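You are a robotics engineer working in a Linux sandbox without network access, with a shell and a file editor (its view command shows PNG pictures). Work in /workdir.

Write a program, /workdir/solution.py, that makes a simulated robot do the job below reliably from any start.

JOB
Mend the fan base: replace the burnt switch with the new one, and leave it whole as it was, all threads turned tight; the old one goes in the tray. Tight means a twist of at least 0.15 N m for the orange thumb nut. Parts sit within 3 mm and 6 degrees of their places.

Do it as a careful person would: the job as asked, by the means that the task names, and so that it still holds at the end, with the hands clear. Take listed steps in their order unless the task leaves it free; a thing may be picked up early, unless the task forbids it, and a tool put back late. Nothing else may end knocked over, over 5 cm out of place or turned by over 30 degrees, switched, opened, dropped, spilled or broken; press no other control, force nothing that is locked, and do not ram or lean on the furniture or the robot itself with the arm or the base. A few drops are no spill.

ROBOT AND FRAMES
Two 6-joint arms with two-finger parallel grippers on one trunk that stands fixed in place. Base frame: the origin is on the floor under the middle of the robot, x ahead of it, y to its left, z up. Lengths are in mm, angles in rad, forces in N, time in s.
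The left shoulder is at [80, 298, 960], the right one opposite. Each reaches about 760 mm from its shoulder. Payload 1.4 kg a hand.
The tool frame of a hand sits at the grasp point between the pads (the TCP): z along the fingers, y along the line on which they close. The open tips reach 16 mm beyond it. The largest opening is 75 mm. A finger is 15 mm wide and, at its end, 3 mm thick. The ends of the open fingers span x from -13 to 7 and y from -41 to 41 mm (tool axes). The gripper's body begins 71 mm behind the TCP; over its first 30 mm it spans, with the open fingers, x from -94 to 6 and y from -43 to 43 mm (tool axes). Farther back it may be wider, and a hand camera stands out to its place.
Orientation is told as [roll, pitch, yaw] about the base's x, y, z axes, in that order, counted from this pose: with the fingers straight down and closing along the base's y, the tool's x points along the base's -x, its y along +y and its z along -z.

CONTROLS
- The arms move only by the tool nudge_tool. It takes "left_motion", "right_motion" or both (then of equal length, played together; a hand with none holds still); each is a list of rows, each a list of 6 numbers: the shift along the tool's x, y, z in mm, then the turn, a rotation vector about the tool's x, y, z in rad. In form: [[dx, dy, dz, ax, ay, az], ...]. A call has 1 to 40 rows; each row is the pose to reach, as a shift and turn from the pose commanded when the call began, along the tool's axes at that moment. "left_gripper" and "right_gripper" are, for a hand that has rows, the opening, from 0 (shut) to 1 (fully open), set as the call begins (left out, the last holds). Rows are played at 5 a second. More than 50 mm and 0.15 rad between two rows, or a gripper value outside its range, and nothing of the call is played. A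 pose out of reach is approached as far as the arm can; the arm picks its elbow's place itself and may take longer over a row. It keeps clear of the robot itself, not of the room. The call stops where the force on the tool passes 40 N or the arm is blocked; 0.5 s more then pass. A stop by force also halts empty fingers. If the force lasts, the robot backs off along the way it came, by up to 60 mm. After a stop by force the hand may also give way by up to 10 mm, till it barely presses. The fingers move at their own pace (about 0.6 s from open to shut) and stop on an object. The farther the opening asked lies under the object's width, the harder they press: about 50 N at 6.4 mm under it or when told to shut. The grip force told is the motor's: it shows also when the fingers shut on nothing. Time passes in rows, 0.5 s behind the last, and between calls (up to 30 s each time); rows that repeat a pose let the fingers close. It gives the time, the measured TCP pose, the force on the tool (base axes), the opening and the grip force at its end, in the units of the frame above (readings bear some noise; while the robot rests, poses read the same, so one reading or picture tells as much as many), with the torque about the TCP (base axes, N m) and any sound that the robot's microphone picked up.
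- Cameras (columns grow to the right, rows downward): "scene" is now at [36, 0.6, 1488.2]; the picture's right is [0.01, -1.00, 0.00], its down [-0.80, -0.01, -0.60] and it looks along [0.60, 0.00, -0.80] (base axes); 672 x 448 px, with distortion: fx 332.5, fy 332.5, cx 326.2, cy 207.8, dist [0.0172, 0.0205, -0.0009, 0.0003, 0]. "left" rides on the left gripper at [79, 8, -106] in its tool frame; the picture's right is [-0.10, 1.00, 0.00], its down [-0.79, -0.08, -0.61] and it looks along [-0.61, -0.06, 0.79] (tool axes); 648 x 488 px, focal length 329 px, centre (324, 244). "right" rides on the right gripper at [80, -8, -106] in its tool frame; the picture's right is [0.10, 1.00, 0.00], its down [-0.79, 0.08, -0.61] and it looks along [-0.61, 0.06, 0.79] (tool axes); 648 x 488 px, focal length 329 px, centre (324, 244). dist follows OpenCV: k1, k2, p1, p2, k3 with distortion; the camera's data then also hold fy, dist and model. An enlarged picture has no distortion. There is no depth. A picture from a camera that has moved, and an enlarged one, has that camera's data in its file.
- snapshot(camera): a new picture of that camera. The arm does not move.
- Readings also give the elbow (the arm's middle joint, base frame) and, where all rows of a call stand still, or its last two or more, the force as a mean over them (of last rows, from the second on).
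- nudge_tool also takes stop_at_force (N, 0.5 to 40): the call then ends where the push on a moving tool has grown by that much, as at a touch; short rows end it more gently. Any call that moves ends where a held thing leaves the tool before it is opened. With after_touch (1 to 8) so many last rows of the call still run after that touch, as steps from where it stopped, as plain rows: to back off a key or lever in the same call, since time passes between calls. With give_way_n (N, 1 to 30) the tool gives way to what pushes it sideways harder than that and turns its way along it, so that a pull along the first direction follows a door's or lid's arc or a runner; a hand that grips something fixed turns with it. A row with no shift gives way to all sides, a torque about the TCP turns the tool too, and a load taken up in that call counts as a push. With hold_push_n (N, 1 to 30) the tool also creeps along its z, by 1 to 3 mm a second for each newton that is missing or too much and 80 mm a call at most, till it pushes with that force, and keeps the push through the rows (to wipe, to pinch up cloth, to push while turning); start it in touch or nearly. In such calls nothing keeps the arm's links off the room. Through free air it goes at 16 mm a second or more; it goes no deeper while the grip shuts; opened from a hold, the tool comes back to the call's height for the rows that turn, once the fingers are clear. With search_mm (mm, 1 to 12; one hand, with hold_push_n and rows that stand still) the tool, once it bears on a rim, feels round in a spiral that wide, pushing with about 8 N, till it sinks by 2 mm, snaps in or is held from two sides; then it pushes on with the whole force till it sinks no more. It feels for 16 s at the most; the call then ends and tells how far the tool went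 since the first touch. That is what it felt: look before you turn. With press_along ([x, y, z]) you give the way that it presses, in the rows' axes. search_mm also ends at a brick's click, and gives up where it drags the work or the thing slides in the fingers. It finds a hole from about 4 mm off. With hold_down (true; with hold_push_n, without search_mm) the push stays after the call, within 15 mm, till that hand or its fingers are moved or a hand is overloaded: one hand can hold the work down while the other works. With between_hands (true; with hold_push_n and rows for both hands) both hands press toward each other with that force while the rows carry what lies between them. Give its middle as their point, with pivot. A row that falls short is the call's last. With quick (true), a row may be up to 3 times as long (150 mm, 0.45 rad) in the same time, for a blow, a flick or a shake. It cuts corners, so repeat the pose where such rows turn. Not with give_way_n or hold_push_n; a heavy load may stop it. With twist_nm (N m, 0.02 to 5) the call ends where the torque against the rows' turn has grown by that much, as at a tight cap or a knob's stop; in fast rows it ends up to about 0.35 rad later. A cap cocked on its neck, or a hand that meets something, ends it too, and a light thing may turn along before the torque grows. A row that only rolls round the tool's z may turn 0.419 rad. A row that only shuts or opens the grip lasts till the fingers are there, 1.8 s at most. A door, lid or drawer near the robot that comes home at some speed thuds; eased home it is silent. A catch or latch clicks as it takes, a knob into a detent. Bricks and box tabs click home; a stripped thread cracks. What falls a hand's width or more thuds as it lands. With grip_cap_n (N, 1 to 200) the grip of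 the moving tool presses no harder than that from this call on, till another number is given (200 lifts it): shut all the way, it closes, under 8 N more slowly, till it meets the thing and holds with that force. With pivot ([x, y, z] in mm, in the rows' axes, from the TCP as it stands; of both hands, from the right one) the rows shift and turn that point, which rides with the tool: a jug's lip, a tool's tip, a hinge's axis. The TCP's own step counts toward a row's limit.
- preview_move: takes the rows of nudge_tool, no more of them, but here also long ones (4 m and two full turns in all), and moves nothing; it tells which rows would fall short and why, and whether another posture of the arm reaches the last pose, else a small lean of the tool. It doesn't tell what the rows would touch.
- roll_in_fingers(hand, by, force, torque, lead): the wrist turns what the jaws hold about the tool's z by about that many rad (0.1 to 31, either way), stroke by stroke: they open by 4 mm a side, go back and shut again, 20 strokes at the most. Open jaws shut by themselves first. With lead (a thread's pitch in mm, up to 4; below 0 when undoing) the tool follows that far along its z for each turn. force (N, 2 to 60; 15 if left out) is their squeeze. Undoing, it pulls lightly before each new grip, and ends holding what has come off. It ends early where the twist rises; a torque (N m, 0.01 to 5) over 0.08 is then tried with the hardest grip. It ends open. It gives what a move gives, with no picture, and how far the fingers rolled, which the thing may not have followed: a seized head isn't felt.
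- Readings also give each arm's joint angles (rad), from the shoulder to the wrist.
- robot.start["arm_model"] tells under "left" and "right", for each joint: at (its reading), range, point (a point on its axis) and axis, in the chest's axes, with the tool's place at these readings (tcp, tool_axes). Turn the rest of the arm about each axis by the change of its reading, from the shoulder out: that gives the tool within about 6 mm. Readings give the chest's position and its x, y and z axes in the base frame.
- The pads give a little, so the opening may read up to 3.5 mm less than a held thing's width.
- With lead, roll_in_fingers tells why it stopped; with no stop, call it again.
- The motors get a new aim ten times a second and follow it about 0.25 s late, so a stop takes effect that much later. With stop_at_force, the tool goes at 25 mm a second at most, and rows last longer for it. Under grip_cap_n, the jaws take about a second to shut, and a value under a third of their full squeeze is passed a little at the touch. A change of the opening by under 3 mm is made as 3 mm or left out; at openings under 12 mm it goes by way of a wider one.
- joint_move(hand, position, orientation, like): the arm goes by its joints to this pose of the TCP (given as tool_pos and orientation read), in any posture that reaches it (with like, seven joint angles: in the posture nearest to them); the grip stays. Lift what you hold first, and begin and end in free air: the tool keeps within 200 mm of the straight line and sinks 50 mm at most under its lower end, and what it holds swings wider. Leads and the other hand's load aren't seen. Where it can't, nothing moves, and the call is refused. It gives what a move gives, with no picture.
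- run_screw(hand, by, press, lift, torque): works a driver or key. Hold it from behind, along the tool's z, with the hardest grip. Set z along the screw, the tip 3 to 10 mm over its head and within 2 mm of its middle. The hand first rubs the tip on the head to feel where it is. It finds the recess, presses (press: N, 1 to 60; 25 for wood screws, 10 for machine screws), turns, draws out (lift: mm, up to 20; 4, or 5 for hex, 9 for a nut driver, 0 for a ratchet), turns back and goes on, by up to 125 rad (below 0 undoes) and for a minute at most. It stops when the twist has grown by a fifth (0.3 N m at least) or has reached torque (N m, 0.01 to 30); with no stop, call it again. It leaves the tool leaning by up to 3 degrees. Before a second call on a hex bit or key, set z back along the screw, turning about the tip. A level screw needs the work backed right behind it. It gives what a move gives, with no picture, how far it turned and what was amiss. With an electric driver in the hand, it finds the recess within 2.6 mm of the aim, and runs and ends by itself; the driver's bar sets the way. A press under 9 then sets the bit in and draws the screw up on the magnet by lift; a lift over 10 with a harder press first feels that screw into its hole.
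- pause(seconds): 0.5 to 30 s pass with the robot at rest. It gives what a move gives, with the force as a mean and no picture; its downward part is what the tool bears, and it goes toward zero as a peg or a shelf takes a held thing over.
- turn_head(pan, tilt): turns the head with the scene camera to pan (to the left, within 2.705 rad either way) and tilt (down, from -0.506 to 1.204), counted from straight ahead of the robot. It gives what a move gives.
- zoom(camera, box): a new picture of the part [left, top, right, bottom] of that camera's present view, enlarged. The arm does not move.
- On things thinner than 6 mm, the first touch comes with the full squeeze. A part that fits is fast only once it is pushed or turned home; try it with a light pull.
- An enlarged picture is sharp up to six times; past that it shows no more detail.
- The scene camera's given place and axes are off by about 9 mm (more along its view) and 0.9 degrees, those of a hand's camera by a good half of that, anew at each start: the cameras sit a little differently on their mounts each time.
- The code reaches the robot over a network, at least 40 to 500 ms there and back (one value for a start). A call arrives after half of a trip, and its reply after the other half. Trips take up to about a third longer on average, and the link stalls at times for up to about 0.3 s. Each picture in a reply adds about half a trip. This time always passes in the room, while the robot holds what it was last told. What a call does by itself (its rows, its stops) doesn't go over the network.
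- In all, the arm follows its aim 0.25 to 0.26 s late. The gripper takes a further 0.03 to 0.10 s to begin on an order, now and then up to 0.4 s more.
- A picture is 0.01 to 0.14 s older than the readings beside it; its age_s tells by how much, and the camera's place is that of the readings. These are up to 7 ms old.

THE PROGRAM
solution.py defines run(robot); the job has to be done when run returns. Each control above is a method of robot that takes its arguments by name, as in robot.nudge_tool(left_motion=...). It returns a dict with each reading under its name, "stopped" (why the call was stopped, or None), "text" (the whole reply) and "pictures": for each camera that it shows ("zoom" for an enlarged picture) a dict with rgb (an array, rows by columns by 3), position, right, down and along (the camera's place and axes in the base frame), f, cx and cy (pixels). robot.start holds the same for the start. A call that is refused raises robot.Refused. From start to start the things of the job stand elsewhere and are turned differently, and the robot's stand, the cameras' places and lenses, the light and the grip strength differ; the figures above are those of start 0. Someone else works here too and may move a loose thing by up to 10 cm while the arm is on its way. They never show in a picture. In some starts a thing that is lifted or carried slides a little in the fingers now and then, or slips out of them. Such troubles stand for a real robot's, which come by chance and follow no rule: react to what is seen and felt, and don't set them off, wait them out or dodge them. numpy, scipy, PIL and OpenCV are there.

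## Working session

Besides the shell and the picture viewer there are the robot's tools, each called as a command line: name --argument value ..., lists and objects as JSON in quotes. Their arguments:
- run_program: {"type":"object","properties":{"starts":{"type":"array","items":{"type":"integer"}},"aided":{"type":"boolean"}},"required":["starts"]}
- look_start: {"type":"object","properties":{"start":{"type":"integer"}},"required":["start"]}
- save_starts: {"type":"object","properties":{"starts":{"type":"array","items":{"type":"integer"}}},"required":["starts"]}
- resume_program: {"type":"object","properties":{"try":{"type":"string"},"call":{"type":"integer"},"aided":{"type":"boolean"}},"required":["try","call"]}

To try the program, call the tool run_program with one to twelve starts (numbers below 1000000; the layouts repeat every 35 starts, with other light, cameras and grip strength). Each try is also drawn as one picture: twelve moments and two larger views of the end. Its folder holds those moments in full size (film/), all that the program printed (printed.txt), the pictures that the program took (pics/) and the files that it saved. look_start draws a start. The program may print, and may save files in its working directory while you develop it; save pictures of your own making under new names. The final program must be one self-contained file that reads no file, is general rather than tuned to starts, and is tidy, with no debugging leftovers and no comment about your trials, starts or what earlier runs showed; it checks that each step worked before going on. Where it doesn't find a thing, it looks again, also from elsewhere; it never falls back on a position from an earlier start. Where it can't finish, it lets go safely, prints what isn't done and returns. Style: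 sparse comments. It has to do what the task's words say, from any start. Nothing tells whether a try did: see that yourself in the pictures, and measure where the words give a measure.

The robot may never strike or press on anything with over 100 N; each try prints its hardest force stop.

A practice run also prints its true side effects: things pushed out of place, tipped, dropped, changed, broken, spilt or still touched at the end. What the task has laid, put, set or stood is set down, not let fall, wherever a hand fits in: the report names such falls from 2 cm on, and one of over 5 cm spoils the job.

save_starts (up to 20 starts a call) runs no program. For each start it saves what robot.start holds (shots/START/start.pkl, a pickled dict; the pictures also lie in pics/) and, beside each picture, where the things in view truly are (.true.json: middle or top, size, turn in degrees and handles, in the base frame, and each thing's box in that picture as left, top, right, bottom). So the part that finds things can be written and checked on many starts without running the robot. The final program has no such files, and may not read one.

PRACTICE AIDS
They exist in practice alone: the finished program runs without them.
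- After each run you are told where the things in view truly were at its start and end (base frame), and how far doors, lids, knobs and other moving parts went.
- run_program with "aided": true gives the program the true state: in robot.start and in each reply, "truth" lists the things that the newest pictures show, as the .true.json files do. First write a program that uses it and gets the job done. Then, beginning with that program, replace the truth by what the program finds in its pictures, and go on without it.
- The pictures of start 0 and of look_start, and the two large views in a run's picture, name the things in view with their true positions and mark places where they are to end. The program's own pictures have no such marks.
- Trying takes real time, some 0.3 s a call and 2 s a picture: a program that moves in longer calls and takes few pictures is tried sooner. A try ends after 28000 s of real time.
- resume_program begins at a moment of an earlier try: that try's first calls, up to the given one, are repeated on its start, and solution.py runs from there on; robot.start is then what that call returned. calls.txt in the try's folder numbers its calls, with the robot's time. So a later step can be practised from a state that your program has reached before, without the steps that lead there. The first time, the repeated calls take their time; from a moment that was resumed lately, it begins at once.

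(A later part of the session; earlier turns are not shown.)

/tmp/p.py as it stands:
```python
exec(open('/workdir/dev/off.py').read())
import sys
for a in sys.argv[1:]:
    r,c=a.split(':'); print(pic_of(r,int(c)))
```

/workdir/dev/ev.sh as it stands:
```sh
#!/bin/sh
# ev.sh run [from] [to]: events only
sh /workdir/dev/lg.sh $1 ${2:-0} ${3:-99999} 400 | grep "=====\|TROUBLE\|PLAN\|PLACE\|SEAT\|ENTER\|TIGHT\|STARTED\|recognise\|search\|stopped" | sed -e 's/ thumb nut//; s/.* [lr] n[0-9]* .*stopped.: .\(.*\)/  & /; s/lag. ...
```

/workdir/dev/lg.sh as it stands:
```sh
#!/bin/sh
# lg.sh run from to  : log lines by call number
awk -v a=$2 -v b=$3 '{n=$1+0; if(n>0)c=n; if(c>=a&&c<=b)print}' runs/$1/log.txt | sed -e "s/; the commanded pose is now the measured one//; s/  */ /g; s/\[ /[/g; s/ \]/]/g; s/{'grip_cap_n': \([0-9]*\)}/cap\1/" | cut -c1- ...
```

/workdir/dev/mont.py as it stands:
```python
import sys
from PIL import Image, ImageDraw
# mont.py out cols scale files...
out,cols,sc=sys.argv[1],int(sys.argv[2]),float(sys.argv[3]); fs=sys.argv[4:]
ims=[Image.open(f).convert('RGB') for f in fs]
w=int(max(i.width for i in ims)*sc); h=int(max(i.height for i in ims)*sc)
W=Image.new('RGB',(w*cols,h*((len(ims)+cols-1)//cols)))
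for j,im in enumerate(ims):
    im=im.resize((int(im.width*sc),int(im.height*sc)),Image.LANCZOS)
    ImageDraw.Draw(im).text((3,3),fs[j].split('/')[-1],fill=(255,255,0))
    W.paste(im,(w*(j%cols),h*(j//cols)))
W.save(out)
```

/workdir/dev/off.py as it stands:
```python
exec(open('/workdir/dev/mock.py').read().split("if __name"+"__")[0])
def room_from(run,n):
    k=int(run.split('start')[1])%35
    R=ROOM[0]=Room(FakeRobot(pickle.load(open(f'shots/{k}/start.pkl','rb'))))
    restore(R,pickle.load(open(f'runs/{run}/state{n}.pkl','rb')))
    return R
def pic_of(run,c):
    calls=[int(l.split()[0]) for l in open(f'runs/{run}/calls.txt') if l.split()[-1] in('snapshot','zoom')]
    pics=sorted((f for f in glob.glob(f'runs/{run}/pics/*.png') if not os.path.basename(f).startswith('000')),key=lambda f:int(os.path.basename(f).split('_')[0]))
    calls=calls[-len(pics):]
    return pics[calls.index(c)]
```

```bash
cd /workdir; cat src/j_job.py
```

```text
# ---------------------------------------------------------------- the job

TIGHT = 0.42  # as read; the joints' friction makes up about 0.1 N m of it
LIGHT_GRIP, HARD_GRIP = 25, 45


class Repair(Hands):
    """Takes the base apart, swaps the switches and puts it together again."""

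    def insist(self, step, *things, tries=12):
        """Repeats a step until it reports that it is done."""
        troubles = []
        for _ in range(3 * tries):
            try:
                if step(*things):
                    return
            except (Trouble, self.room.robot.Refused) as trouble:
                troubles.append(trouble)
                trace('trouble', trouble)  # DEV
                self.recover()
                if len(troubles) == tries:
                    break
        raise Trouble(troubles[-1] if troubles else 'it did not come right')

    def carry(self, part, goal_for):
        """Gets a part into a hand, and gives the place to leave it at if that is its goal; else leaves it on the way."""
        plan = Plan(self.room, part, goal_for(self.room, part))
        if part.arm is None:
            grip = plan.grip()
            if grip is None:
                part.lost = not part.seated
                if part.seated or not part.small or np.isinf(plan.held.min()):
                    raise Trouble(f'no hand can take the {part.name} to its place')
                self.drag(part, *plan.drag())
                return None
            if not self.take(part, *grip):
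                return None
        target, last = plan.place()
        trace('place', part.name, target, last)  # DEV
        if last:
            return target
        self.put_down(part, target)
        return None

    def find(self, part):
        if part.lost:
            self.search(part)

    def set_aside(self, part):
        self.find(part)
        if part.arm is None and self.room.lying(part, part.pose) is not None and self.room.out_of_the_way(part):
            part.reserved = []
            return True
        target = self.carry(part, parking)
        if target is not None:
            self.put_down(part, target)
        return False

    def discard(self, part):
        self.find(part)
        if not self.room.in_tray(part):
            target = self.carry(part, tray_floor)
            if target is not None:
                self.put_down(part, target, in_tray=True)
        return self.room.in_tray(part)

    # ------------------------------------------------------------ seating

    def align(self, part, home, height, near):
        """Brings a held part to that height over its seat."""
        arm = part.arm
        for k in range(3):
            arm.aim = raised(home, height) @ inv(part.in_hand)
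            arm.settle(arm.aim, 0.75 * near)
            self.observe(part)
            arm.aim = raised(home, height) @ inv(part.in_hand)
            miss = arm.miss(arm.aim)
            if np.linalg.norm(miss[:2]) < near and abs(miss[2]) < 3 and np.linalg.norm(miss[3:]) < (1 + near / 2) * DEG:
                return

    def lower(self, part, home, aside):
        """Lowers a part through the narrow places over its seat; gives whether it got through."""
        arm, nut, mouth = part.arm, part in self.room.nuts, part.mouths[-1]
        self.align(part, home @ shift(*aside), part.mouths[0] + 4, 1.2)
        arm.heard = ''
        arm.aim = arm.sink(arm.aim, part.mouths[0] + 18, 4 if nut else 5)
        for _ in part.mouths:
            if nut or (part is self.room.cover and (arm.pose @ part.in_hand - home)[2, 3] > mouth / 2):
                arm.feel_in()
                self.measure(part)
        off = (arm.pose @ part.in_hand - home)[:3, 3]
        trace('enter', part.name, arm.pose @ part.in_hand, off[2])  # DEV
        return off[2] < mouth and np.linalg.norm(off[:2]) < 7 if nut else off[2] < mouth / 2

    def enter(self, part, home):
        """Brings a held part into its seat. One that does not go in is set down, to be gripped anew."""
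        arm = part.arm
        self.travel(arm, raised(home, part.lift) @ inv(part.in_hand))
        self.observe(part)
        for aside in [(0, 0), (0, 0), (1.5, 0), (-1.5, 0), (0, 1.5), (0, -1.5)]:
            if self.lower(part, home, aside):
                return
            arm.follow([raised(arm.pose, part.mouths[0] - part.mouths[-1] + 9)], rest=1, step=4)
        arm.follow([raised(home, part.lift) @ inv(part.in_hand)], rest=1, step=5)
        arm.shunned.append(arm.aim)
        self.set_aside(part)
        raise Trouble(f'the {part.name} does not go into its seat')

    def put_back(self, part):
        self.find(part)
        home = self.carry(part, in_seat)
        if home is None:
            return False
        arm = part.arm
        self.enter(part, home)
        if 'snap' not in arm.heard:
            arm.sink(arm.aim, 26, part.push)
        fast, arm.heard = part is not self.room.new or 'snap' in arm.heard, ''
        self.let_go(part)
        return self.check_seat(arm, part, home) and fast

    def check_seat(self, arm, part, expected):
        part.pose = expected
        self.confirm(arm, part, 2)
        trace('seat', part.name, part.seated, part.turns)  # DEV
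        return part.seated

    # ------------------------------------------------------------ thumb nuts

    def at_nut(self, nut, tools, more=0.):
        return raised(tools, PITCH * np.clip(nut.turns, 0, THREAD) + more)

    def come_to(self, nut, arm, stroke):
        """Brings the open hand down round a nut on its stud."""
        self.use(arm)
        self.travel(arm, raised(stroke[-1], 24), nut.opening(nut.widths[0]))
        self.orient(arm)
        arm.follow(raised(stroke[::-1], 24), rest=1, turn=0.15)
        if not self.orient(arm):
            raise Trouble('the base is not to be seen')
        arm.aim = self.at_nut(nut, stroke[0])
        arm.settle(arm.aim, 1.2, 18)
        # Should the turning be broken off, the nut has to be looked at anew.
        nut.lost = True

    def turn(self, nut, arm, stroke, force, **stop):
        """Grips a nut and turns it; gives the part of the stroke that was made before the twist rose."""
        if arm.follow(self.at_nut(nut, stroke), 0, wait=1, turn=0.15, grip_cap_n=force, **stop):
            stroke = stroke[:np.clip(np.argmin([gap(T, arm.pose)[1] for T in stroke]) + 1, 2, len(stroke) - 1)]
        nut.turns += sweep(stroke)
        self.check_grip(arm, nut, nut.widths[0])
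        return stroke

    def swing_back(self, nut, arm, stroke):
        begin = self.at_nut(nut, stroke[0])
        arm.follow([*self.at_nut(nut, stroke[::-1], 3), begin], nut.opening(nut.widths[0]), wait=1, turn=0.15)
        miss = np.linalg.norm(arm.miss(begin)[:3])
        if miss > 10:
            raise Trouble(f'the fingers caught on something by the {nut.name}')
        arm.steer(begin, [0.6, 0.6, 0.6, 0, 0, 0])
        if miss > 2.5:
            arm.settle(begin, 1.5)

    def lift_off(self, nut, arm, stroke):
        """Pulls lightly at the nut at the end of a stroke, and keeps it if it comes off."""
        held = self.between_pads(arm, nut, arm.pose @ inv(stroke[-1]) @ turned(nut.home, 2 * np.pi * sweep(stroke)))
        if not arm.pull(7):
            return False
        self.hold(arm, nut, held, nut.widths[0])
        arm.shut(nut.squeeze)
        arm.follow([raised(stroke[-1], nut.lift)], rest=1, step=8)
        self.measure(nut)
        return True

    def undo(self, nut):
        arm, stroke = stroke_for(self.room, nut)
        self.come_to(nut, arm, stroke)
        while nut.turns < 2 * THREAD:
            self.turn(nut, arm, stroke, LIGHT_GRIP if nut.turns > 0.6 else HARD_GRIP)
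            if nut.turns > THREAD - 0.3 and self.lift_off(nut, arm, stroke):
                return
            self.swing_back(nut, arm, stroke)
        raise Trouble(f'the {nut.name} does not come off')

    def take_off(self, nut):
        self.find(nut)
        if nut.seated:
            self.undo(nut)
        return self.set_aside(nut)

    def start_thread(self, nut):
        """Sets a nut on its stud and gives it a first turn under a light push."""
        home = self.carry(nut, on_stud)
        if home is None:
            return
        arm = nut.arm
        self.enter(nut, home)
        pressed = arm.sink(raised(arm.pose, 2), 14, nut.push)
        stroke = about(nut, np.arange(22) * -8 * DEG)
        costs = ease(arm, self.room.terrain(), stroke @ home @ inv(nut.in_hand), nut.opening(nut.width), 18)
        stroke = stroke[:max(7, np.r_[costs > 4, True].argmax())] @ pressed
        arm.follow(stroke, turn=0.15)
        trace('started', arm.pose @ nut.in_hand)  # DEV
        self.let_go(nut)
        if self.check_seat(arm, nut, raised(nut.home, THREAD * PITCH)):
            nut.turns = THREAD + sweep(stroke)

    def tighten(self, nut, arm, stroke):
        """Turns on slowly with a hard grip; gives whether the nut got tight."""
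        arm.shut(HARD_GRIP)
        self.check_grip(arm, nut, nut.widths[0])
        stroke = about(nut, np.arange(min(20, int(-sweep(stroke) * 120))) * -3 * DEG) @ stroke[0]
        for k, T in enumerate(stroke[1:], 2):
            arm.follow([self.at_nut(nut, T)])
            if arm.torque[2] > TIGHT:
                arm.follow([self.at_nut(nut, stroke[k - 2])], nut.opening(nut.widths[0]), wait=1)
                return True
        nut.turns += sweep(stroke)
        self.swing_back(nut, arm, stroke)
        return False

    def put_on(self, nut):
        self.find(nut)
        if not nut.seated:
            self.start_thread(nut)
            return False
        arm, stroke = stroke_for(self.room, nut)
        stroke, proof = stroke[::-1], nut.turns - 1
        self.come_to(nut, arm, stroke)
        while nut.turns > -2.5:
            made = self.turn(nut, arm, stroke, LIGHT_GRIP, twist_nm=0.15)
            if nut.turns < proof:
                proof = -np.inf
                if self.lift_off(nut, arm, made):
                    raise Trouble(f'the {nut.name} has not caught its thread')
            self.swing_back(nut, arm, made)
            if len(made) < len(stroke) and self.tighten(nut, arm, stroke):
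                trace('tight', nut.turns)  # DEV
                arm.follow([raised(arm.pose, 22)], rest=1, step=8)
                if self.check_seat(arm, nut, nut.home) and nut.turns < 2.5:
                    return True
                if nut.seated:
                    self.undo(nut)
                raise Trouble(f'the {nut.name} binds before it is down')
        raise Trouble(f'the {nut.name} does not get tight')

    # ------------------------------------------------------------ all of it

    def get_ready(self):
        room = self.room
        for arm in room.arms:
            if arm.frame is None:
                arm.calibrate(View(room.robot.start['pictures'][arm.hand]))
        for arm in sorted(room.arms, key=lambda arm: arm.pose[2, 3]):
            self.rest(arm)
        if not room.top.any():
            room.survey()
        self.search(room.new)
        for part in (room.cover, room.battery):
            goal = parking(room, part)
            plan = Plan(room, part, goal, room.parts)
            costs = (plan.costs(part.home[None], True) + plan.costs(goal.poses)).min((1, 2)) + goal.costs
            part.reserved = placed(part.shape.solids, goal.poses[costs.argmin()])
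        return True

    def withdraw(self):
        """Sets down what a hand still holds, and takes the hands away."""
        for part in self.room.parts:
            if part.arm:
                self.set_aside(part)
                return False
        for arm in self.room.arms:
            self.rest(arm)
        return True

    def steps(self):
        room = self.room
        return [('find the parts', self.get_ready),
                *[(f'take off the {nut.name}', self.take_off, nut) for nut in room.nuts],
                ('take off the cover', self.set_aside, room.cover),
                ('take out the battery', self.set_aside, room.battery),
                ('put the burnt switch in the tray', self.discard, room.burnt),
                ('fit the new switch', self.put_back, room.new),
                ('put the battery back', self.put_back, room.battery),
                ('put the cover back', self.put_back, room.cover),
                *[(f'screw on the {nut.name}', self.put_on, nut) for nut in room.nuts]]


def run(robot):
    repair = Repair(Room(robot))
    steps = repair.steps()
    for k, (_, *step) in enumerate(steps):
        try:
            repair.insist(*step)
        except Trouble as trouble:
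            print(f'Stopped: {trouble}. Not done: {"; ".join(left[0] for left in steps[k:])}.')
            break
    else:
        print('The switch is replaced and the base is whole again.')
    try:
        repair.insist(repair.withdraw, tries=3)
    except Trouble as trouble:
        print(f'The hands are not clear: {trouble}.')
```

```bash
cd /workdir; sh dev/ev.sh 041_start96 0 2000 170 | head -150
```

```text
===== 0 find the parts
 7 search leaflet 1.0 [295.5 -56.4 -1.1] tilt 0.0 yaw -5.5
 7 search tray 0.77 [88.4 -299.7 -0.1] tilt 0.0 yaw 90.0
 10 recognise new switch 0.71 0.87 [-160. -65.1 1.2] tilt 93.7 yaw -127.8 TRUE [-169. -68.6 8.] t90 err [1.7 1.5 -7.1]
 15 recognise new switch 0.75 0.85 [-162.6 -65. 5.7] tilt 89.6 yaw -126.1 TRUE [-169. -68.6 8.] t90 err [-1. 1.5 -2.2]
===== 1 take off the near
 69 PLACE near [-156.9 109. -0.5] tilt 0.0 yaw 149.8 True
===== 2 take off the far
 146 PLACE far [45.8 -185.8 -0.5] tilt 0.0 yaw 59.8 True
===== 3 take off the cover
 162 PLAN cover from [0. 0. 80.] tilt 0.0 yaw 0.0 right width 37 59 roll 0 lean 50 cost 6.43 stops
   179 535 r n7 [0.7 3.4 163.5] ST 'stopped in row 7 (right hand): the held thing left the tool', 'stopped in row 7 (right hand)': 'the held thing left the tool; the comm
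 180 TROUBLE the right arm: stopped in row 7 (right hand): the held thing left the tool
 186 search cover 0.5 
 189 search cover 0.5 
 190 recognise cover 0.55 0.85 
 191 recognise cover 0.63 0.37 
 192 recognise cover 0.65 0.34 
 194 search cover 0.5 
 199 search cover 0.5 
 202 search cover 0.5 
 204 search cover 0.5 
 207 search cover 0.5 
 210 search cover 0.5 
 210 TROUBLE the cover is not to be found
 212 search cover 0.5 
 215 search cover 0.5 
 216 recognise cover 0.63 0.73 [-3.9 -2.3 89.6] tilt 0.3 yaw 179.8 TRUE [0.7 -0.7 98.] t0 err [-4.6 -1.6 10.1]
 216 PLAN cover from [-3.9 -2.3 89.6] tilt 0.3 yaw -0.2 left width 37 59 roll -8 lean -20 cost 6.49 stops
 220 PLAN cover from [0. 0. 80.] tilt 0.0 yaw 0.0 right width 37 59 roll 0 lean 50 cost 7.97 stops
 242 PLACE cover [-122.3 301.2 4.] tilt 0.0 yaw -0.2 True
===== 4 take out the battery
 259 PLAN battery from [0. 0. 63.] tilt 0.0 yaw 0.0 right width 30.6 52.6 roll 0 lean 50 cost 14.19 stops
 280 PLACE battery [137.7 243.8 3.] tilt 0.0 yaw -30.2 True
   281 770 r n26 [134.6 237.2 68.2] ST 'stopped in row 26 (right hand): the arm was blocked (hand on something outside)', 'stops so far': 1, 'stopped in row 26 (right han
 282 TROUBLE the right arm: stopped in row 26 (right hand): the arm was blocked (hand on something outside)
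 291 PLACE battery [137.7 243.8 3.] tilt 0.0 yaw -15.2 True
   292 786 r n11 [133.8 234.5 64.6] ST 'stopped in row 11 (right hand): the arm was blocked (hand on something outside)', 'stops so far': 2, 'stopped in row 11 (right han
 293 TROUBLE the right arm: stopped in row 11 (right hand): the arm was blocked (hand on something outside)
 302 PLACE battery [137.7 243.8 3.] tilt 0.0 yaw -30.2 True
   303 801 r n11 [136.1 237.9 68.7] ST 'stopped in row 11 (right hand): the arm was blocked (hand on something outside)', 'stops so far': 3, 'stopped in row 11 (right han
 304 TROUBLE the right arm: stopped in row 11 (right hand): the arm was blocked (hand on something outside)
 311 PLACE battery [137.7 243.8 3.] tilt 0.0 yaw -15.2 True
   312 814 r n10 [130.9 233. 63.1] ST 'stopped in row 10 (right hand): the arm was blocked (hand on something outside)', 'stops so far': 4, 'stopped in row 10 (right hand
 313 TROUBLE the right arm: stopped in row 10 (right hand): the arm was blocked (hand on something outside)
 318 PLACE battery [137.7 243.8 3.] tilt 0.0 yaw -45.2 True
 321 TROUBLE the battery has slid in the fingers
 325 PLACE battery [137.7 243.8 3.] tilt 0.0 yaw -30.2 True
   326 836 r n11 [134.3 236.8 64.4] ST 'stopped in row 11 (right hand): the arm was blocked (hand on something outside)', 'stops so far': 5, 'stopped in row 11 (right han
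 327 TROUBLE the right arm: stopped in row 11 (right hand): the arm was blocked (hand on something outside)
 333 PLACE battery [137.7 243.8 3.] tilt 0.0 yaw -15.2 True
   334 847 r n10 [130.2 235. 63.4] ST 'stopped in row 10 (right hand): the arm was blocked (hand on something outside)', 'stops so far': 6, 'stopped in row 10 (right hand
 335 TROUBLE the right arm: stopped in row 10 (right hand): the arm was blocked (hand on something outside)
 343 PLACE battery [137.7 243.8 3.] tilt 0.0 yaw -30.2 True
   344 862 r n11 [135.4 237.3 66.9] ST 'stopped in row 11 (right hand): the arm was blocked (hand on something outside)', 'stops so far': 7, 'stopped in row 11 (right han
 345 TROUBLE the right arm: stopped in row 11 (right hand): the arm was blocked (hand on something outside)
 353 PLACE battery [137.7 243.8 3.] tilt 0.0 yaw -15.2 True
   354 876 r n10 [130.5 232.4 61.7] ST 'stopped in row 10 (right hand): the arm was blocked (hand on something outside)', 'stops so far': 8, 'stopped in row 10 (right han
 355 TROUBLE the right arm: stopped in row 10 (right hand): the arm was blocked (hand on something outside)
 363 PLACE battery [137.7 243.8 3.] tilt 0.0 yaw -30.2 True
   364 890 r n11 [135.1 233.3 63.9] ST 'stopped in row 11 (right hand): the arm was blocked (hand on something outside)', 'stops so far': 9, 'stopped in row 11 (right han
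 365 TROUBLE the right arm: stopped in row 11 (right hand): the arm was blocked (hand on something outside)
 373 PLACE battery [137.7 243.8 3.] tilt 0.0 yaw -15.2 True
===== 5 put the burnt switch in the tray
 397 PLAN burnt switch from [0. -4. 39.] tilt 0.0 yaw -90.0 right width 16.0 30.0 roll 0 lean 5 cost 0.21 
 421 PLACE burnt switch [86.9 -293.8 11.1] tilt 0.0 yaw -75.0 True
===== 6 fit the new switch
 439 PLAN new switch from [-162.7 -66.1 8.2] tilt 90.0 yaw -126.8 left width 34.0 48.0 roll 0 lean 50 cost 6.43 stops
 459 PLACE new switch [-163.2 64.2 7.1] tilt 5.0 yaw -0.2 False
 479 PLAN new switch from [-164.1 66.9 7.1] tilt 0.0 yaw 0.4 right width 16.0 30.0 roll 0 lean 5 cost 0.16 
 500 PLACE new switch [0. -4. 39.] tilt 0.0 yaw -90.0 True
 516 ENTER new switch [-0.5 -3.9 38.7] tilt 0.5 yaw -89.5 -0.2602299057888331
 527 SEAT new switch True 0.0
===== 7 put the battery back
 527 PLAN battery from [141.3 254.5 3.] tilt 0.0 yaw -13.6 right width 30.6 52.6 roll 0 lean 50 cost 12.93 stops
 559 PLACE battery [0. 0. 63.] tilt 0.0 yaw 0.0 True
   560 1169 r n27 [79.2 148.9 115.8] ST 'stopped in row 15 (right hand): the held thing left the tool', 'stops so far': 9, 'stopped in row 15 (right hand)': 'the held thi
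 561 TROUBLE the right arm: stopped in row 15 (right hand): the held thing left the tool
 568 search battery 0.5 
 571 search battery 0.7 [86.2 172.9 2.6] tilt 0.0 yaw 2.2
 571 PLAN battery from [86.2 172.9 3.] tilt 0.0 yaw 2.2 right width 30.6 52.6 roll 7 lean 30 cost 4.89 stops
 574 PLAN battery from [75.9 168.8 3.] tilt 0.0 yaw -7.2 right width 30.6 52.6 roll -7 lean 30 cost 6.39 stops
 598 TROUBLE the fingers missed the battery
 604 PLAN battery from [79.2 169.1 3.] tilt 0.0 yaw -3.4 right width 30.6 52.6 roll 0 lean 30 cost 7.68 stops
 623 TROUBLE the fingers missed the battery
 629 PLAN battery from [76.8 171.8 3.] tilt 0.0 yaw -9.2 right width 30.6 52.6 roll 0 lean 20 cost 6.79 stops
 658 PLACE battery [0. 0. 63.] tilt 0.0 yaw 0.0 True
 684 ENTER battery [0.4 0.7 62.4] tilt 0.3 yaw -0.0 -0.616021071969385
 690 SEAT battery False 0.0
 690 PLAN battery from [0.1 3.6 60.9] tilt 0.1 yaw -0.1 right width 30.6 52.6 roll 0 lean 0 cost 0.08 
 693 PLAN battery from [0. 0. 63.] tilt 0.0 yaw 0.0 right width 30.6 52.6 roll 0 lean 0 cost 0.05 
 716 PLACE battery [0. 0. 63.] tilt 0.0 yaw 0.0 True
 751 ENTER battery [0.5 -0.1 59.4] tilt 0.2 yaw -0.2 -3.606332533785803
 758 SEAT battery False 0.0
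 758 PLAN battery from [0.1 2.2 60.2] tilt 0.3 yaw -0.0 right width 30.6 52.6 roll 0 lean 0 cost 0.08 
 761 PLAN battery from [0. 0. 63.] tilt 0.0 yaw 0.0 right width 30.6 52.6 roll 0 lean 0 cost 0.05 
 784 PLACE battery [0. 0. 63.] tilt 0.0 yaw 0.0 True
 803 ENTER battery [0.2 -1.2 61.4] tilt 0.5 yaw -0.2 -1.5892833177156263
 811 SEAT battery False 0.0
 811 PLAN battery from [0. -2.3 60.4] tilt 0.1 yaw 0.0 right width 30.6 52.6 roll 0 lean 0 cost 0.06 
 814 PLAN battery from [0. 0. 63.] tilt 0.0 yaw 0.0 right width 30.6 52.6 roll 0 lean 0 cost 0.05 
 837 PLACE battery [0. 0. 63.] tilt 0.0 yaw 0.0 True
 872 ENTER battery [0. 0.5 59.7] tilt 0.7 yaw -0.3 -3.3099263141776873
 879 SEAT battery False 0.0
 879 PLAN battery from [0. 2.3 60.1] tilt 0.2 yaw -0.0 right width 30.6 52.6 roll 0 lean 0 cost 0.08 
 882 PLAN battery from [-0. -5.1 59.5] tilt 0.1 yaw -0.0 right width 30.6 52.6 roll 0 lean 0 cost 0.06 
 885 PLAN battery from [0. 0. 63.] tilt 0.0 yaw 0.0 right width 30.6 52.6 roll 0 lean 0 cost 0.05 
 908 PLACE battery [0. 0. 63.] tilt 0.0 yaw 0.0 True
 925 ENTER battery [-0.2 0.5 60.1] tilt 0.5 yaw -0.2 -2.9077110300793265
 931 SEAT battery False 0.0
 931 PLAN battery from [0.2 2.3 60.4] tilt 0.2 yaw -0.0 right width 30.6 52.6 roll 0 lean 0 cost 0.08 
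 934 PLAN battery from [0. 9.5 59.4] tilt 0.8 yaw 0.1 right width 30.6 52.6 roll 0 lean -1 cost 0.12 
 943 PLAN battery from [0.1 1.3 59.9] tilt 0.6 yaw 0.0 right width 30.6 52.6 roll 0 lean -1 cost 0.09 
 946 PLAN battery from [0. 0. 63.] tilt 0.0 yaw 0.0 right width 30.6 52.6 roll 0 lean 0 cost 0.05 
 969 PLACE battery [0. 0. 63.] tilt 0.0 yaw 0.0 True
 988 ENTER battery [0. 0.1 59.8] tilt 0.6 yaw -0.2 -3.1516023262238377
 994 SEAT battery False 0.0
 994 PLAN battery from [0.1 2.3 60.] tilt 0.3 yaw -0.1 right width 30.6 52.6 roll 0 lean 0 cost 0.08 
 997 PLAN battery from [0. 0. 63.] tilt 0.0 yaw 0.0 right width 30.6 52.6 roll 0 lean 0 cost 0.05 
1019 PLACE battery [0. 0. 63.] tilt 0.0 yaw 0.0 True
1042 ENTER battery [0.2 -0.7 61.4] tilt 0.1 yaw -0.2 -1.5735421513076062
1052 SEAT battery False 0.0
1052 PLAN battery from [0.2 1.8 60.4] tilt 0.3 yaw 0.1 right width 30.6 52.6 roll 0 lean 0 cost 0.08 
1055 PLAN battery from [0. 0. 63.] tilt 0.0 yaw 0.0 right width 30.6 52.6 roll 0 lean 0 cost 0.05 
1078 PLACE battery [0. 0. 63.] tilt 0.0 yaw 0.0 True
1104 ENTER battery [-0.1 -1.2 60.7] tilt 0.3 yaw -0.1 -2.2798209330776444
1112 SEAT battery False 0.0
1112 PLAN battery from [-0.2 -2.2 60.1] tilt 0.4 yaw -0.0 right width 30.6 52.6 roll 0 lean 0 cost 0.07 
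1115 PLAN battery from [0. 0. 63.] tilt 0.0 yaw 0.0 right width 30.6 52.6 roll 0 lean 0 cost 0.05 
1138 PLACE battery [0. 0. 63.] tilt 0.0 yaw 0.0 True
1171 ENTER battery [0.6 -0.2 61.3] tilt 0.4 yaw 0.0 -1.7239504984205496
1181 SEAT battery True 0.0
===== 8 put the cover back
1181 PLAN cover from [-122.1 303.2 4.] tilt 0.0 yaw -0.7 right width 37 59 roll 0 lean 50 cost 6.05 stops
1211 PLACE cover [0. 0. 80.] tilt 0.0 yaw 0.0 True
1251 FELT [1.1, 0.4, -11.1] stopped in row 4 (right hand): it sank and bears again, or is held from two sides
1253 ENTER cover [1.5 1.9 80.4] tilt 0.2 yaw -0.3 0.42138357344811084
1263 SEAT cover True 0.0
===== 9 screw on the near
1263 PLAN near from [-157.6 110.8 -0.5] tilt 0.0 yaw 150.5 right width 25.5 39.5 roll 0 lean 0 cost 0.05 
1282 PLACE near [-56. 68. 80.] tilt 0.0 yaw 144.0 True
1307 ENTER near [-55.5 67.7 85.4] tilt 1.0 yaw 143.4 5.4496955949344965
1311 STARTED [-54.4 67.1 84.5] tilt 0.8 yaw 97.6
1319 SEAT near True 6.0
  1361 2261 r n22 g0 [-58.2 69.6 101.4] ST 'stopped in row 12 (right hand): the torque grew by the amount asked', 'stops so far': 9, 'stopped in row 12 (right hand)': 'th
1372 TIGHT -0.11111111111111802
1375 SEAT near True 1.8321728120191665
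===== 10 screw on the far
1375 PLAN far from [47.3 -185.4 -0.5] tilt 0.0 yaw 60.5 right width 25.5 39.5 roll 0 lean 5 cost 0.05 
1395 PLACE far [56. -68. 80.] tilt 0.0 yaw 48.0 True
```

```bash
cd /workdir; sh dev/lg.sh 041_start96 684 695 230; sh dev/lg.sh 041_start96 805 815 230; ls runs/041_start96/ov | grep -E "^0(69|68|811|281|28)" ; python /tmp/p.py 041_start96:690 041_start96:689 041_start96:7 041_start96:190 041_start96:286
```

```text
 684 1332 r n1 [1. -13.3 80.4] lag [-5. -4.2 1.4] [-0.8 1.4 -0.5] F [-3.6 -1.5 10.2] M [-0.45 -0.05 -0.12] w 30.8 {'stops so far': 9}
 684 ENTER battery [0.4 0.7 62.4] tilt 0.3 yaw -0.0 -0.616021071969385
 685 1333 r n1 [1.3 -13.1 79.3] lag [-4.7 -4.3 2.3] [-0.8 1.4 -0.6] F [-8.1 -1. 14.9] M [-0.41 -0.28 -0.03] w 30.8 {'stops so far': 9}
 686 1334 r n1 [-0.1 -12.7 80.9] lag [-2.1 -2.6 -2.2] [-0.5 0.7 -0.3] F [1.6 0.9 0.2] M [-0.29 0.08 -0.03] w 30.8 {'stops so far': 9}
 687 1336 r n2 g53 [-1.7 -12.2 81.5] lag [-2.9 -1.1 -1.6] [-0.2 0.9 -0.1] F [-0.7 0. -0.4] M [0. 0.02 -0.01] w 52.6 {'stops so far': 9}
 688 1338 r n10 [1.1 -4.2 146.1] lag [1.8 -0.6 -2.1] [-0.3 -0.1 -0.3] F [-1.2 0.8 -1.5] M [0.02 -0.03 -0.03] w 52.6 {'stops so far': 9}
 689 sight fan base 0.83 203 change [-0.4 -0.7 -0.5] [-0.04 0.06 -0.05]
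 690 sight battery 0.69 197 change [-2.9 -3. 2.1] [0.11 0.07 0.04]
 690 likeness 0.78
 690 LOCATED battery [0.1 3.6 60.9] tilt 0.1 yaw -0.1
 690 SEAT battery False 0.0
 690 PLAN battery from [0.1 3.6 60.9] tilt 0.1 yaw -0.1 right width 30.6 52.6 roll 0 lean 0 cost 0.08 
 691 1344 r n14 g53 [0.2 6.2 155.6] lag [1.2 1.1 0.5] [0.6 -0.3 0.6] F [-2.2 -1.8 -0.2] M [0.07 0.01 0.03] w 52.6 {'stops so far': 9}
 692 sight fan base 0.94 203 change [0.3 1. 0.5] [0.26 -0.28 -0.01]
 693 sight battery 0.57 184 change [1.1 0.8 -1.2] [0.71 -0.13 -0.18]
 693 likeness 0.62
 693 LOCATED battery [0.5 1.4 62.1] tilt 0.8 yaw 0.1
 693 PLAN battery from [0. 0. 63.] tilt 0.0 yaw 0.0 right width 30.6 52.6 roll 0 lean 0 cost 0.05 
 694 1347 r n6 g53 [-0.6 3.5 155.4] lag [1.3 2.2 -1.8] [0.4 0. 0.4] F [2.6 1.1 0.1] M [0.02 0.01 -0.01] w 52.6 {'stops so far': 9}
 695 sight fan base 0.92 213 change [-0.2 0.6 -1.] [-0.01 0. 0.07]
 805 1470 r n1 [0.8 1.3 79.] lag [-0.4 -2. 3.1] [-0.4 -0.1 -0.2] F [-3.8 -2.3 1.9] M [0.03 -0.25 -0.01] w 30.8 {'stops so far': 9}
 806 1471 r n1 [0.8 1.2 79.2] lag [1.1 -1.2 2.5] [-0.3 -0.2 -0.2] F [3.1 2.8 6.] M [-0.29 0.2 0.01] w 30.8 {'stops so far': 9}
 807 1472 r n1 [0.5 1.4 79.4] lag [-0.3 -1.9 0.2] [-0.3 -0.2 -0.2] F [-1.3 0.3 -0.2] M [-0.1 -0.13 -0.01] w 30.8 {'stops so far': 9}
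 808 1473 r n2 g53 [0.6 3.3 80.7] lag [1.1 -0.6 1.5] [-0.1 -0.3 -0.3] F [-2.4 -0.9 0.2] M [-0.01 0.02 0.05] w 52.6 {'stops so far': 9}
 809 1476 r n10 [0.6 4.3 142.9] lag [1.7 -0.3 -2.2] [-0. 0. 0.2] F [0.7 0. -1.7] M [0.01 0. 0.01] w 52.6 {'stops so far': 9}
 810 sight fan base 0.94 208 change [-0.2 -0.4 -0.6] [0. 0.05 -0.03]
 811 sight battery 0.55 175 change [2. 1.9 3.] [0.04 0.07 0.]
 811 likeness 0.58
 811 LOCATED battery [0. -2.3 60.4] tilt 0.1 yaw 0.0
 811 SEAT battery False 0.0
 811 PLAN battery from [0. -2.3 60.4] tilt 0.1 yaw 0.0 right width 30.6 52.6 roll 0 lean 0 cost 0.06 
 812 1480 r n6 g53 [0.1 0.1 152.5] lag [1. 0.9 -2.2] [0.4 0.2 0.3] F [0.7 0.2 -1.4] M [0.04 0.01 0.] w 52.6 {'stops so far': 9}
 813 sight fan base 0.94 227 change [-0.2 0. -0.5] [0.06 0.04 -0.07]
 814 sight battery 0.57 173 change [-2.1 -2.1 -1.9] [0.59 0.01 -0.08]
 814 likeness 0.65
 814 LOCATED battery [0.6 -0. 62.1] tilt 0.6 yaw 0.1
 814 PLAN battery from [0. 0. 63.] tilt 0.0 yaw 0.0 right width 30.6 52.6 roll 0 lean 0 cost 0.05 
 815 1483 r n6 g53 [0.6 2.6 158.3] lag [1.6 0.7 1.1] [0.6 -0.1 0.3] F [-2.7 -1.8 -0.5] M [0. -0.05 0.] w 52.6 {'stops so far': 9}
0280_measure.jpg
0689_sight.jpg
0690_sight.jpg
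0692_sight.jpg
0693_sight.jpg
0695_sight.jpg
0811_sight.jpg
runs/041_start96/pics/747_zoom.png
runs/041_start96/pics/746_right.png
runs/041_start96/pics/008_scene.png
runs/041_start96/pics/231_zoom.pngTraceback (most recent call last):
  File "/tmp/p.py", line 4, in <module>
    r,c=a.split(':'); print(pic_of(r,int(c)))
                            ~~~~~~^^^^^^^^^^
  File "<string>", line 11, in pic_of
ValueError: 286 is not in list
```

```bash
cd /workdir; cat src/e_parts.py
```

```text
# ---------------------------------------------------------------- the things

STUDS = [(-56., 68.), (56., -68.)]
HALF_TURN = pose(rz(np.pi))
SOCKET = pose(rz(-np.pi / 2), (0, -4, 39))
X_AXIS, Y_AXIS = np.eye(3)[:2]
PITCH, THREAD = 1., 6.


def housing_shape():
    outer, inner = outline(90, 100, 80, 20), outline(86.8, 96.8, 80, 18.4)
    solids = walls(outer, inner, 62) + [block(90, 100, 12, 22.5, cut=20), block(105, 135, 0, 12), block(23, 54, 22, 30.7),
                                        block(9, 12.5, 30, 39, (0, -4)), post(4.8, 30, 50, (0, 19))]
    marks = Edges().loop(outer, 1, 'pale').loop(inner, -1, 'pale').loop(outline(105, 135, 12), 1, 'orange', 8)
    marks.loop(outline(23, 54, 30.7), -1, 'pale', 6).loop(outline(9.05, 12.55, 39, at=(0, -4)), 1, step=2)
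    for x in (1, -1):
        solids.append(block(22, 16, 12, 66, (0, 116 * x)))
        for y in (1, -1):
            solids += [post(5.8, 22, 76, (56 * x, 68 * y)), post(5.4, 22, 66 if x == y else 60, (33 * x, 46 * y))]
            marks.ring(np.array([56 * x, 68 * y, 76]), 6, 1, 'pale', 12)
    return Shape([(s, None) for s in solids] + [(prism(2.95, 76, 88.7, at, 0.6, 12), 'orange') for at in STUDS], 2, marks)


# Thickens the housing's wall for planning, so that it cannot slip between the points that stand for a hand.
LINING = walls(outline(88, 98, 80, 19), outline(82, 92, 80, 16), 62)
# The hands keep out of the space behind the leaflet, where the table meets the wall.
BACK_WALL = block(200, 900, 0, 900, (590, 0))


def switch_shape(body, top, button):
    """The origin is under the middle of the body, x along the button, with the plug below."""
    along = pose(ry(np.pi / 2), (0, 0, 8))
    plug = Solid(np.r_[outline(8.2, 4.1, 0.5), outline(8.2, 4.1, -5.7), outline(7.1, 3, -7.1)])
    return Shape([(block(11, 8, 0, 16), body), (block(10.15, 8.2, 12.2, 16.3, (1.15, 0)), top), (plug, 'dark'),
                  (prism(4.55, 15.3, 23.2, bevel=0.8).at(along), button), (prism(2.1, 10, 16, n=8).at(along), top)], 1.5)


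def cover_shape():
    marks = Edges()
    for x, y in STUDS:
        marks.ring(np.array([x, y, 0]), 4.5, 0, n=12)
    rim = Edges().loop(outline(85.5, 95.5, 0, 17.7), 1, 'dark', 6)
    return Shape([(block(85.5, 95.5, -4, 0, cut=17.7), 'dark'), (block(18.5, 56, -1, 41), 'dark')], 4, marks, rim)


def battery_shape():
    """The battery in its carrier. They are moved as one, by the walls of the carrier's pocket."""
    pieces = [(block(12, 48.5, 0, 52), 'dark'), (block(8.1, 40, 51, 52.2), 'orange'), (block(12.1, 47.5, 30.2, 47.3), 'orange'),
              (block(42, 58, -3, 0), 'grey'), (block(15.3, 52, -1, 11), 'grey')]
    marks = Edges().ring(np.array([33, 46, 0]), 3.8, 0, n=12).ring(np.array([-33, -46, 0]), 3.8, 0, n=12)
    rim = Edges().loop(outline(42, 58, 0), 0, 'grey', 8).loop(outline(8.1, 40, 52.2), 1, 'orange')
    return Shape(pieces, 3.5, marks, rim)


def tray_shape():
    rim = outline(60.3, 45.5, 28, 7)
    solids = walls(rim, outline(55, 40, 28, 6), 28) + [block(56, 41, 0, 4, cut=6)]
    return Shape([(s, None) for s in solids], 4, Edges().loop(rim, 1, 'red'))


def leaflet_shape():
    a, b, c, d = [-96, 210, 2], [-96, -210, 2], [55, -210, 265], [55, 210, 265]
    marks = Edges().line(a, b, UP, n=24).line(b, c, Y_AXIS, n=16).line(c, d, -UP, n=24).line(d, a, -Y_AXIS, n=16)
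    return Shape([(Solid([a, b, c, d, [97, 210, 0], [97, -210, 0]]), None)], 4, marks)


class Thing:
    """Something in the room; pose is where it was last seen or put."""

    def __init__(self, name, shape, at=None):
        self.name, self.shape, self.pose = name, shape, at

    @property
    def solids(self):
        return [] if self.pose is None else placed(self.shape.solids, self.pose)

    @property
    def middle(self):
        return apply(self.pose, self.shape.middle)


class Part(Thing):
    """A thing that is carried.

    downs: the directions that may point down when it lies. holds: for each way of gripping it, the point between
    the pads, the line on which they close, the width there and how far ahead of the TCP that point lies.
    twins: how many turns about its z look alike. lift: how far it goes straight up from its seat.
    mouths: the heights over its seat at which it has to fit over or into something. push: the force that seats it."""

    def __init__(self, name, shape, colour, downs, holds, squeeze, lift, mouths, push, twins=1, step=10 * DEG):
        super().__init__(name, shape)
        self.colour, self.twins, self.step = colour, twins, step
        self.squeeze, self.lift, self.mouths, self.push = squeeze, lift, mouths, push
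        self.small = shape.radius < 30
        self.skin = np.concatenate([s.skin(6 if self.small else 16) for s in shape.solids])
        self.home = self.arm = self.in_hand = self.width = None
        self.reserved = []
        self.seated, self.lost, self.doubt, self.turns = True, False, 4., 0.
        self.rests, self.slack = zip(*[self.resting(unit(down)) for down in downs])
        self.attitudes = [self.all_round(rest[:3, :3]) for rest in self.rests]
        self.ring = round(2 * np.pi / step)
        grips, widths = [], []
        for point, axis, width, ahead in holds:
            for y in (axis, -axis):
                for angle in np.arange(self.ring) * step:
                    z = rot(y * angle) @ (X_AXIS if y[2] else -UP)
                    R = np.c_[np.cross(y, z), y, z]
                    grips.append(pose(R, point - R @ [1, 0, ahead]))
                    widths.append(width)
        self.grips, self.widths = np.array(grips), np.array(widths)
        self.usable = np.array([clearance(apply(G, hand_skin('left', self.opening(w))), shape.solids, 5) > 1
                                for G, w in zip(grips, widths)])

    def all_round(self, R):
        alike = self.twins if abs(R[2, 2]) > 0.99 else 1
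        return [rz(yaw) @ R for yaw in np.arange(0, 2 * np.pi / alike - 1e-3, (15 if self.small else 10) * DEG)]

    def opening(self, width):
        return min(75., width + (14 if self.small else 22))

    def resting(self, down):
        """Its pose when it lies on the face nearest to down, and how far off that it may be let go."""
        hull = Solid(self.shape.corners)
        normal = hull.planes[(hull.planes[:, :3] @ down).argmax(), :3]
        R = swing(normal, -UP)
        centre = max(self.shape.solids, key=lambda s: np.ptp(s.corners, axis=0).prod()).middle
        P = (self.shape.corners - centre) @ R.T
        height = -P[:, 2].min()
        foot = ConvexHull(P[P[:, 2] < 0.4 - height, :2])
        return pose(R, height * UP - R @ centre), 0.55 * np.arctan2(-foot.equations[:, 2].max(), height)

    def slack_at(self, T):
        return self.slack[np.argmax([rest[2, :3] @ T[2, :3] for rest in self.rests])]

    def matches(self, view, fit, blockers):
        """Whether a fit shows this part."""
        if fit.count < 20 or fit.share < (0.3 if self.small else 0.25):
            return False
        like = likeness(view, self.shape, fit.T, blockers)
        trace('matches', self, fit, like)  # DEV
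        if self.colour == 'dark':
            return like + fit.share > 0.6 or (fit.share > 0.55 and fit.count > 60)
        return like + fit.share > (0.68 if self.colour == 'orange' else 0.75) or (fit.share > 0.6 and fit.count > 30)

    def right_way(self, view, T, blockers):
        return T

    def nearest_twin(self, T, like):
        return min((T @ pose(rz(2 * np.pi * k / self.twins)) for k in range(self.twins)), key=lambda W: gap(W, like)[1])


def make_switch(name, shape, colour):
    holds = [((0, 0, 9.5), Y_AXIS, 16, 12.5), ((6.1, 0, 8), X_AXIS, 34, 12.5), ((0, 0, 4.6), UP, 23.3, 12.5)]
    return Part(name, shape, colour, [-UP, Y_AXIS, -Y_AXIS, UP, -X_AXIS], holds, 40, 45, [7.1], 33, step=5 * DEG)


class Nut(Part):
    def __init__(self, name):
        holds = [((0, 0, 7.5), rz(a) @ X_AXIS, 25.5, 13.5) for a in (0, 60 * DEG, 120 * DEG)] + [((0, 0, 7.5), UP, 15, 8.)]
        shape, side = Shape([(prism(12.55, 0.5, 13.8, n=24), 'orange')], 2, rough=0.3), rz(97.5 * DEG) @ X_AXIS
        super().__init__(name, shape, 'orange', [-UP, UP, side], holds, 40, 30, [8.7], 4, 12, 5 * DEG)
        self.attitudes = [self.all_round(rx(angle * DEG)) for angle in (0, 90, 20, 45, 65)]

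    def right_way(self, view, T, blockers):
        """Its pose in the camera's frame, turned over if need be: the ends look alike but for the hole in the underside."""
        facing = unit(inv(T)[:3, 3] - self.shape.middle)[2]
        x, y = np.meshgrid(span(8, 0.5), span(8, 0.5))
        face, r = apply(T, np.dstack([x, y, 0 * x + (13.8 if facing > 0 else 0.5)])), np.hypot(x, y)
        light = 8 - view.sample('dark', view.project(face))
        hole = np.percentile(light[r < 3], 25) / np.percentile(light[(r > 5.5) & (r < 8)], 25)
        trace('hole', self, facing, hole)  # DEV
        if abs(facing) < 0.25 or not view.shows(face[r < 4], blockers).all() or (hole < 0.72) == (facing < 0):
            return T
        return T @ shift(*self.shape.middle) @ pose(rx(np.pi)) @ shift(*-self.shape.middle)


def make_cover():
    return Part('cover', cover_shape(), 'dark', [-UP], [((0, 0, 25), X_AXIS, 37, 0.)], 40, 58, [39.2, 12.7], 8, 2)


def make_battery():
    return Part('battery', battery_shape(), 'dark', [-UP], [((0, 0, 22), X_AXIS, 30.6, -4.)], 40, 40, [6], 8, 2)
```

```bash
cd /workdir; python dev/mont.py /tmp/m.png 2 1 runs/041_start96/pics/008_scene.png runs/041_start96/ov/0690_sight.jpg runs/041_start96/ov/0811_sight.jpg runs/041_start96/ov/0280_measure.jpg; sh dev/lg.sh 041_start96 279 293 220
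```

```text
 279 763 r n5 [-2.7 1.3 115.9] lag [-6.9 -1.2 -8.2] [-0.6 1.9 -0.1] F [-0.9 0.7 -5.2] M [0.09 -0.07 -0.01] w 30.6 
 280 measure battery 0.67 148 change [0.3 0.1 -0.3] [0.2 -0.1 -0.4] TRUE [-0.7 -6.4 98.] t2 err [-2. 1.4 21.8]
 280 likeness 0.57
 280 PLACE battery [137.7 243.8 3.] tilt 0.0 yaw -30.2 True
 281 770 r n26 [134.6 237.2 68.2] lag [-12.6 -3.9 19.1] [-1.6 3.2 0.8] F [1.2 0.7 7.5] M [-0.48 1.69 -0.08] w 30.6 {'stopped': 'stopped in row 26 (right hand): the arm was blocked (hand on something outside)', 'stops so 
 282 TROUBLE the right arm: stopped in row 26 (right hand): the arm was blocked (hand on something outside)
 283 773 r n2 g0 [134.3 236.3 68.7] lag [-0.9 -0.4 0.4] [-0.1 0.4 0.] F [-4.1 -2.1 -0.6] M [-0.08 0.35 -0.01] w 30.6 cap40 {'stops so far': 1}
 284 774 r n1 [134.1 233.9 67.9] lag [-2.7 -2. -5.4] [-0.4 1.1 0.] F [2.6 1.1 -2.4] M [-0.06 0.08 -0.02] w 30.6 {'stops so far': 1}
 285 775 r n1 [133.2 231.4 67.6] lag [-5.1 -3.1 -8.8] [-0.7 1.7 0.] F [-4. -2.3 -4.1] M [0.01 -0.05 -0.04] w 30.6 {'stops so far': 1}
 286 776 r n1 [132.9 232.1 70.6] lag [-4.8 -2.4 -8.7] [-0.7 1.7 0.1] F [-4. -1.4 -3.] M [0.02 -0.06 -0.02] w 30.6 {'stops so far': 1}
 287 777 r n1 [132.4 231.3 71.6] lag [-5.7 -2.6 -10.8] [-0.8 2. 0.] F [-2.9 -1.8 -3.7] M [0. -0.04 -0.01] w 30.6 {'stops so far': 1}
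 288 778 r n1 [131.6 231.1 72.5] lag [-6.4 -2.2 -12.9] [-0.8 2.2 0.2] F [-1.6 0.7 -4.9] M [0.01 -0.09 0.] w 30.6 {'stops so far': 1}
 289 779 r n1 [131.8 230. 72.9] lag [-7. -3.1 -15.5] [-0.9 2.4 0.1] F [0. -0.2 -4.8] M [0.06 -0.06 0.] w 30.6 {'stops so far': 1}
 290 780 r n1 [132. 231.8 78.4] lag [-5.7 -2. -13.] [-0.8 2.1 0.2] F [2.9 1.5 -5.2] M [0. -0.02 -0.03] w 30.6 {'stops so far': 1}
 291 782 r n3 [130.4 228.3 95.3] lag [-3.5 -1.3 -3.2] [-0.5 1.2 -0.1] F [1. 0.7 -3.4] M [0.02 -0.04 0.] w 30.6 {'stops so far': 1}
 291 PLACE battery [137.7 243.8 3.] tilt 0.0 yaw -15.2 True
 292 786 r n11 [133.8 234.5 64.6] lag [-14.6 -6.8 15.3] [-1. 4.7 -2.7] F [-5.2 -0.3 32.4] M [-0.6 1.09 -0.09] w 30.6 {'stopped': 'stopped in row 11 (right hand): the arm was blocked (hand on something outside)', 'stops s
 293 TROUBLE the right arm: stopped in row 11 (right hand): the arm was blocked (hand on something outside)
```

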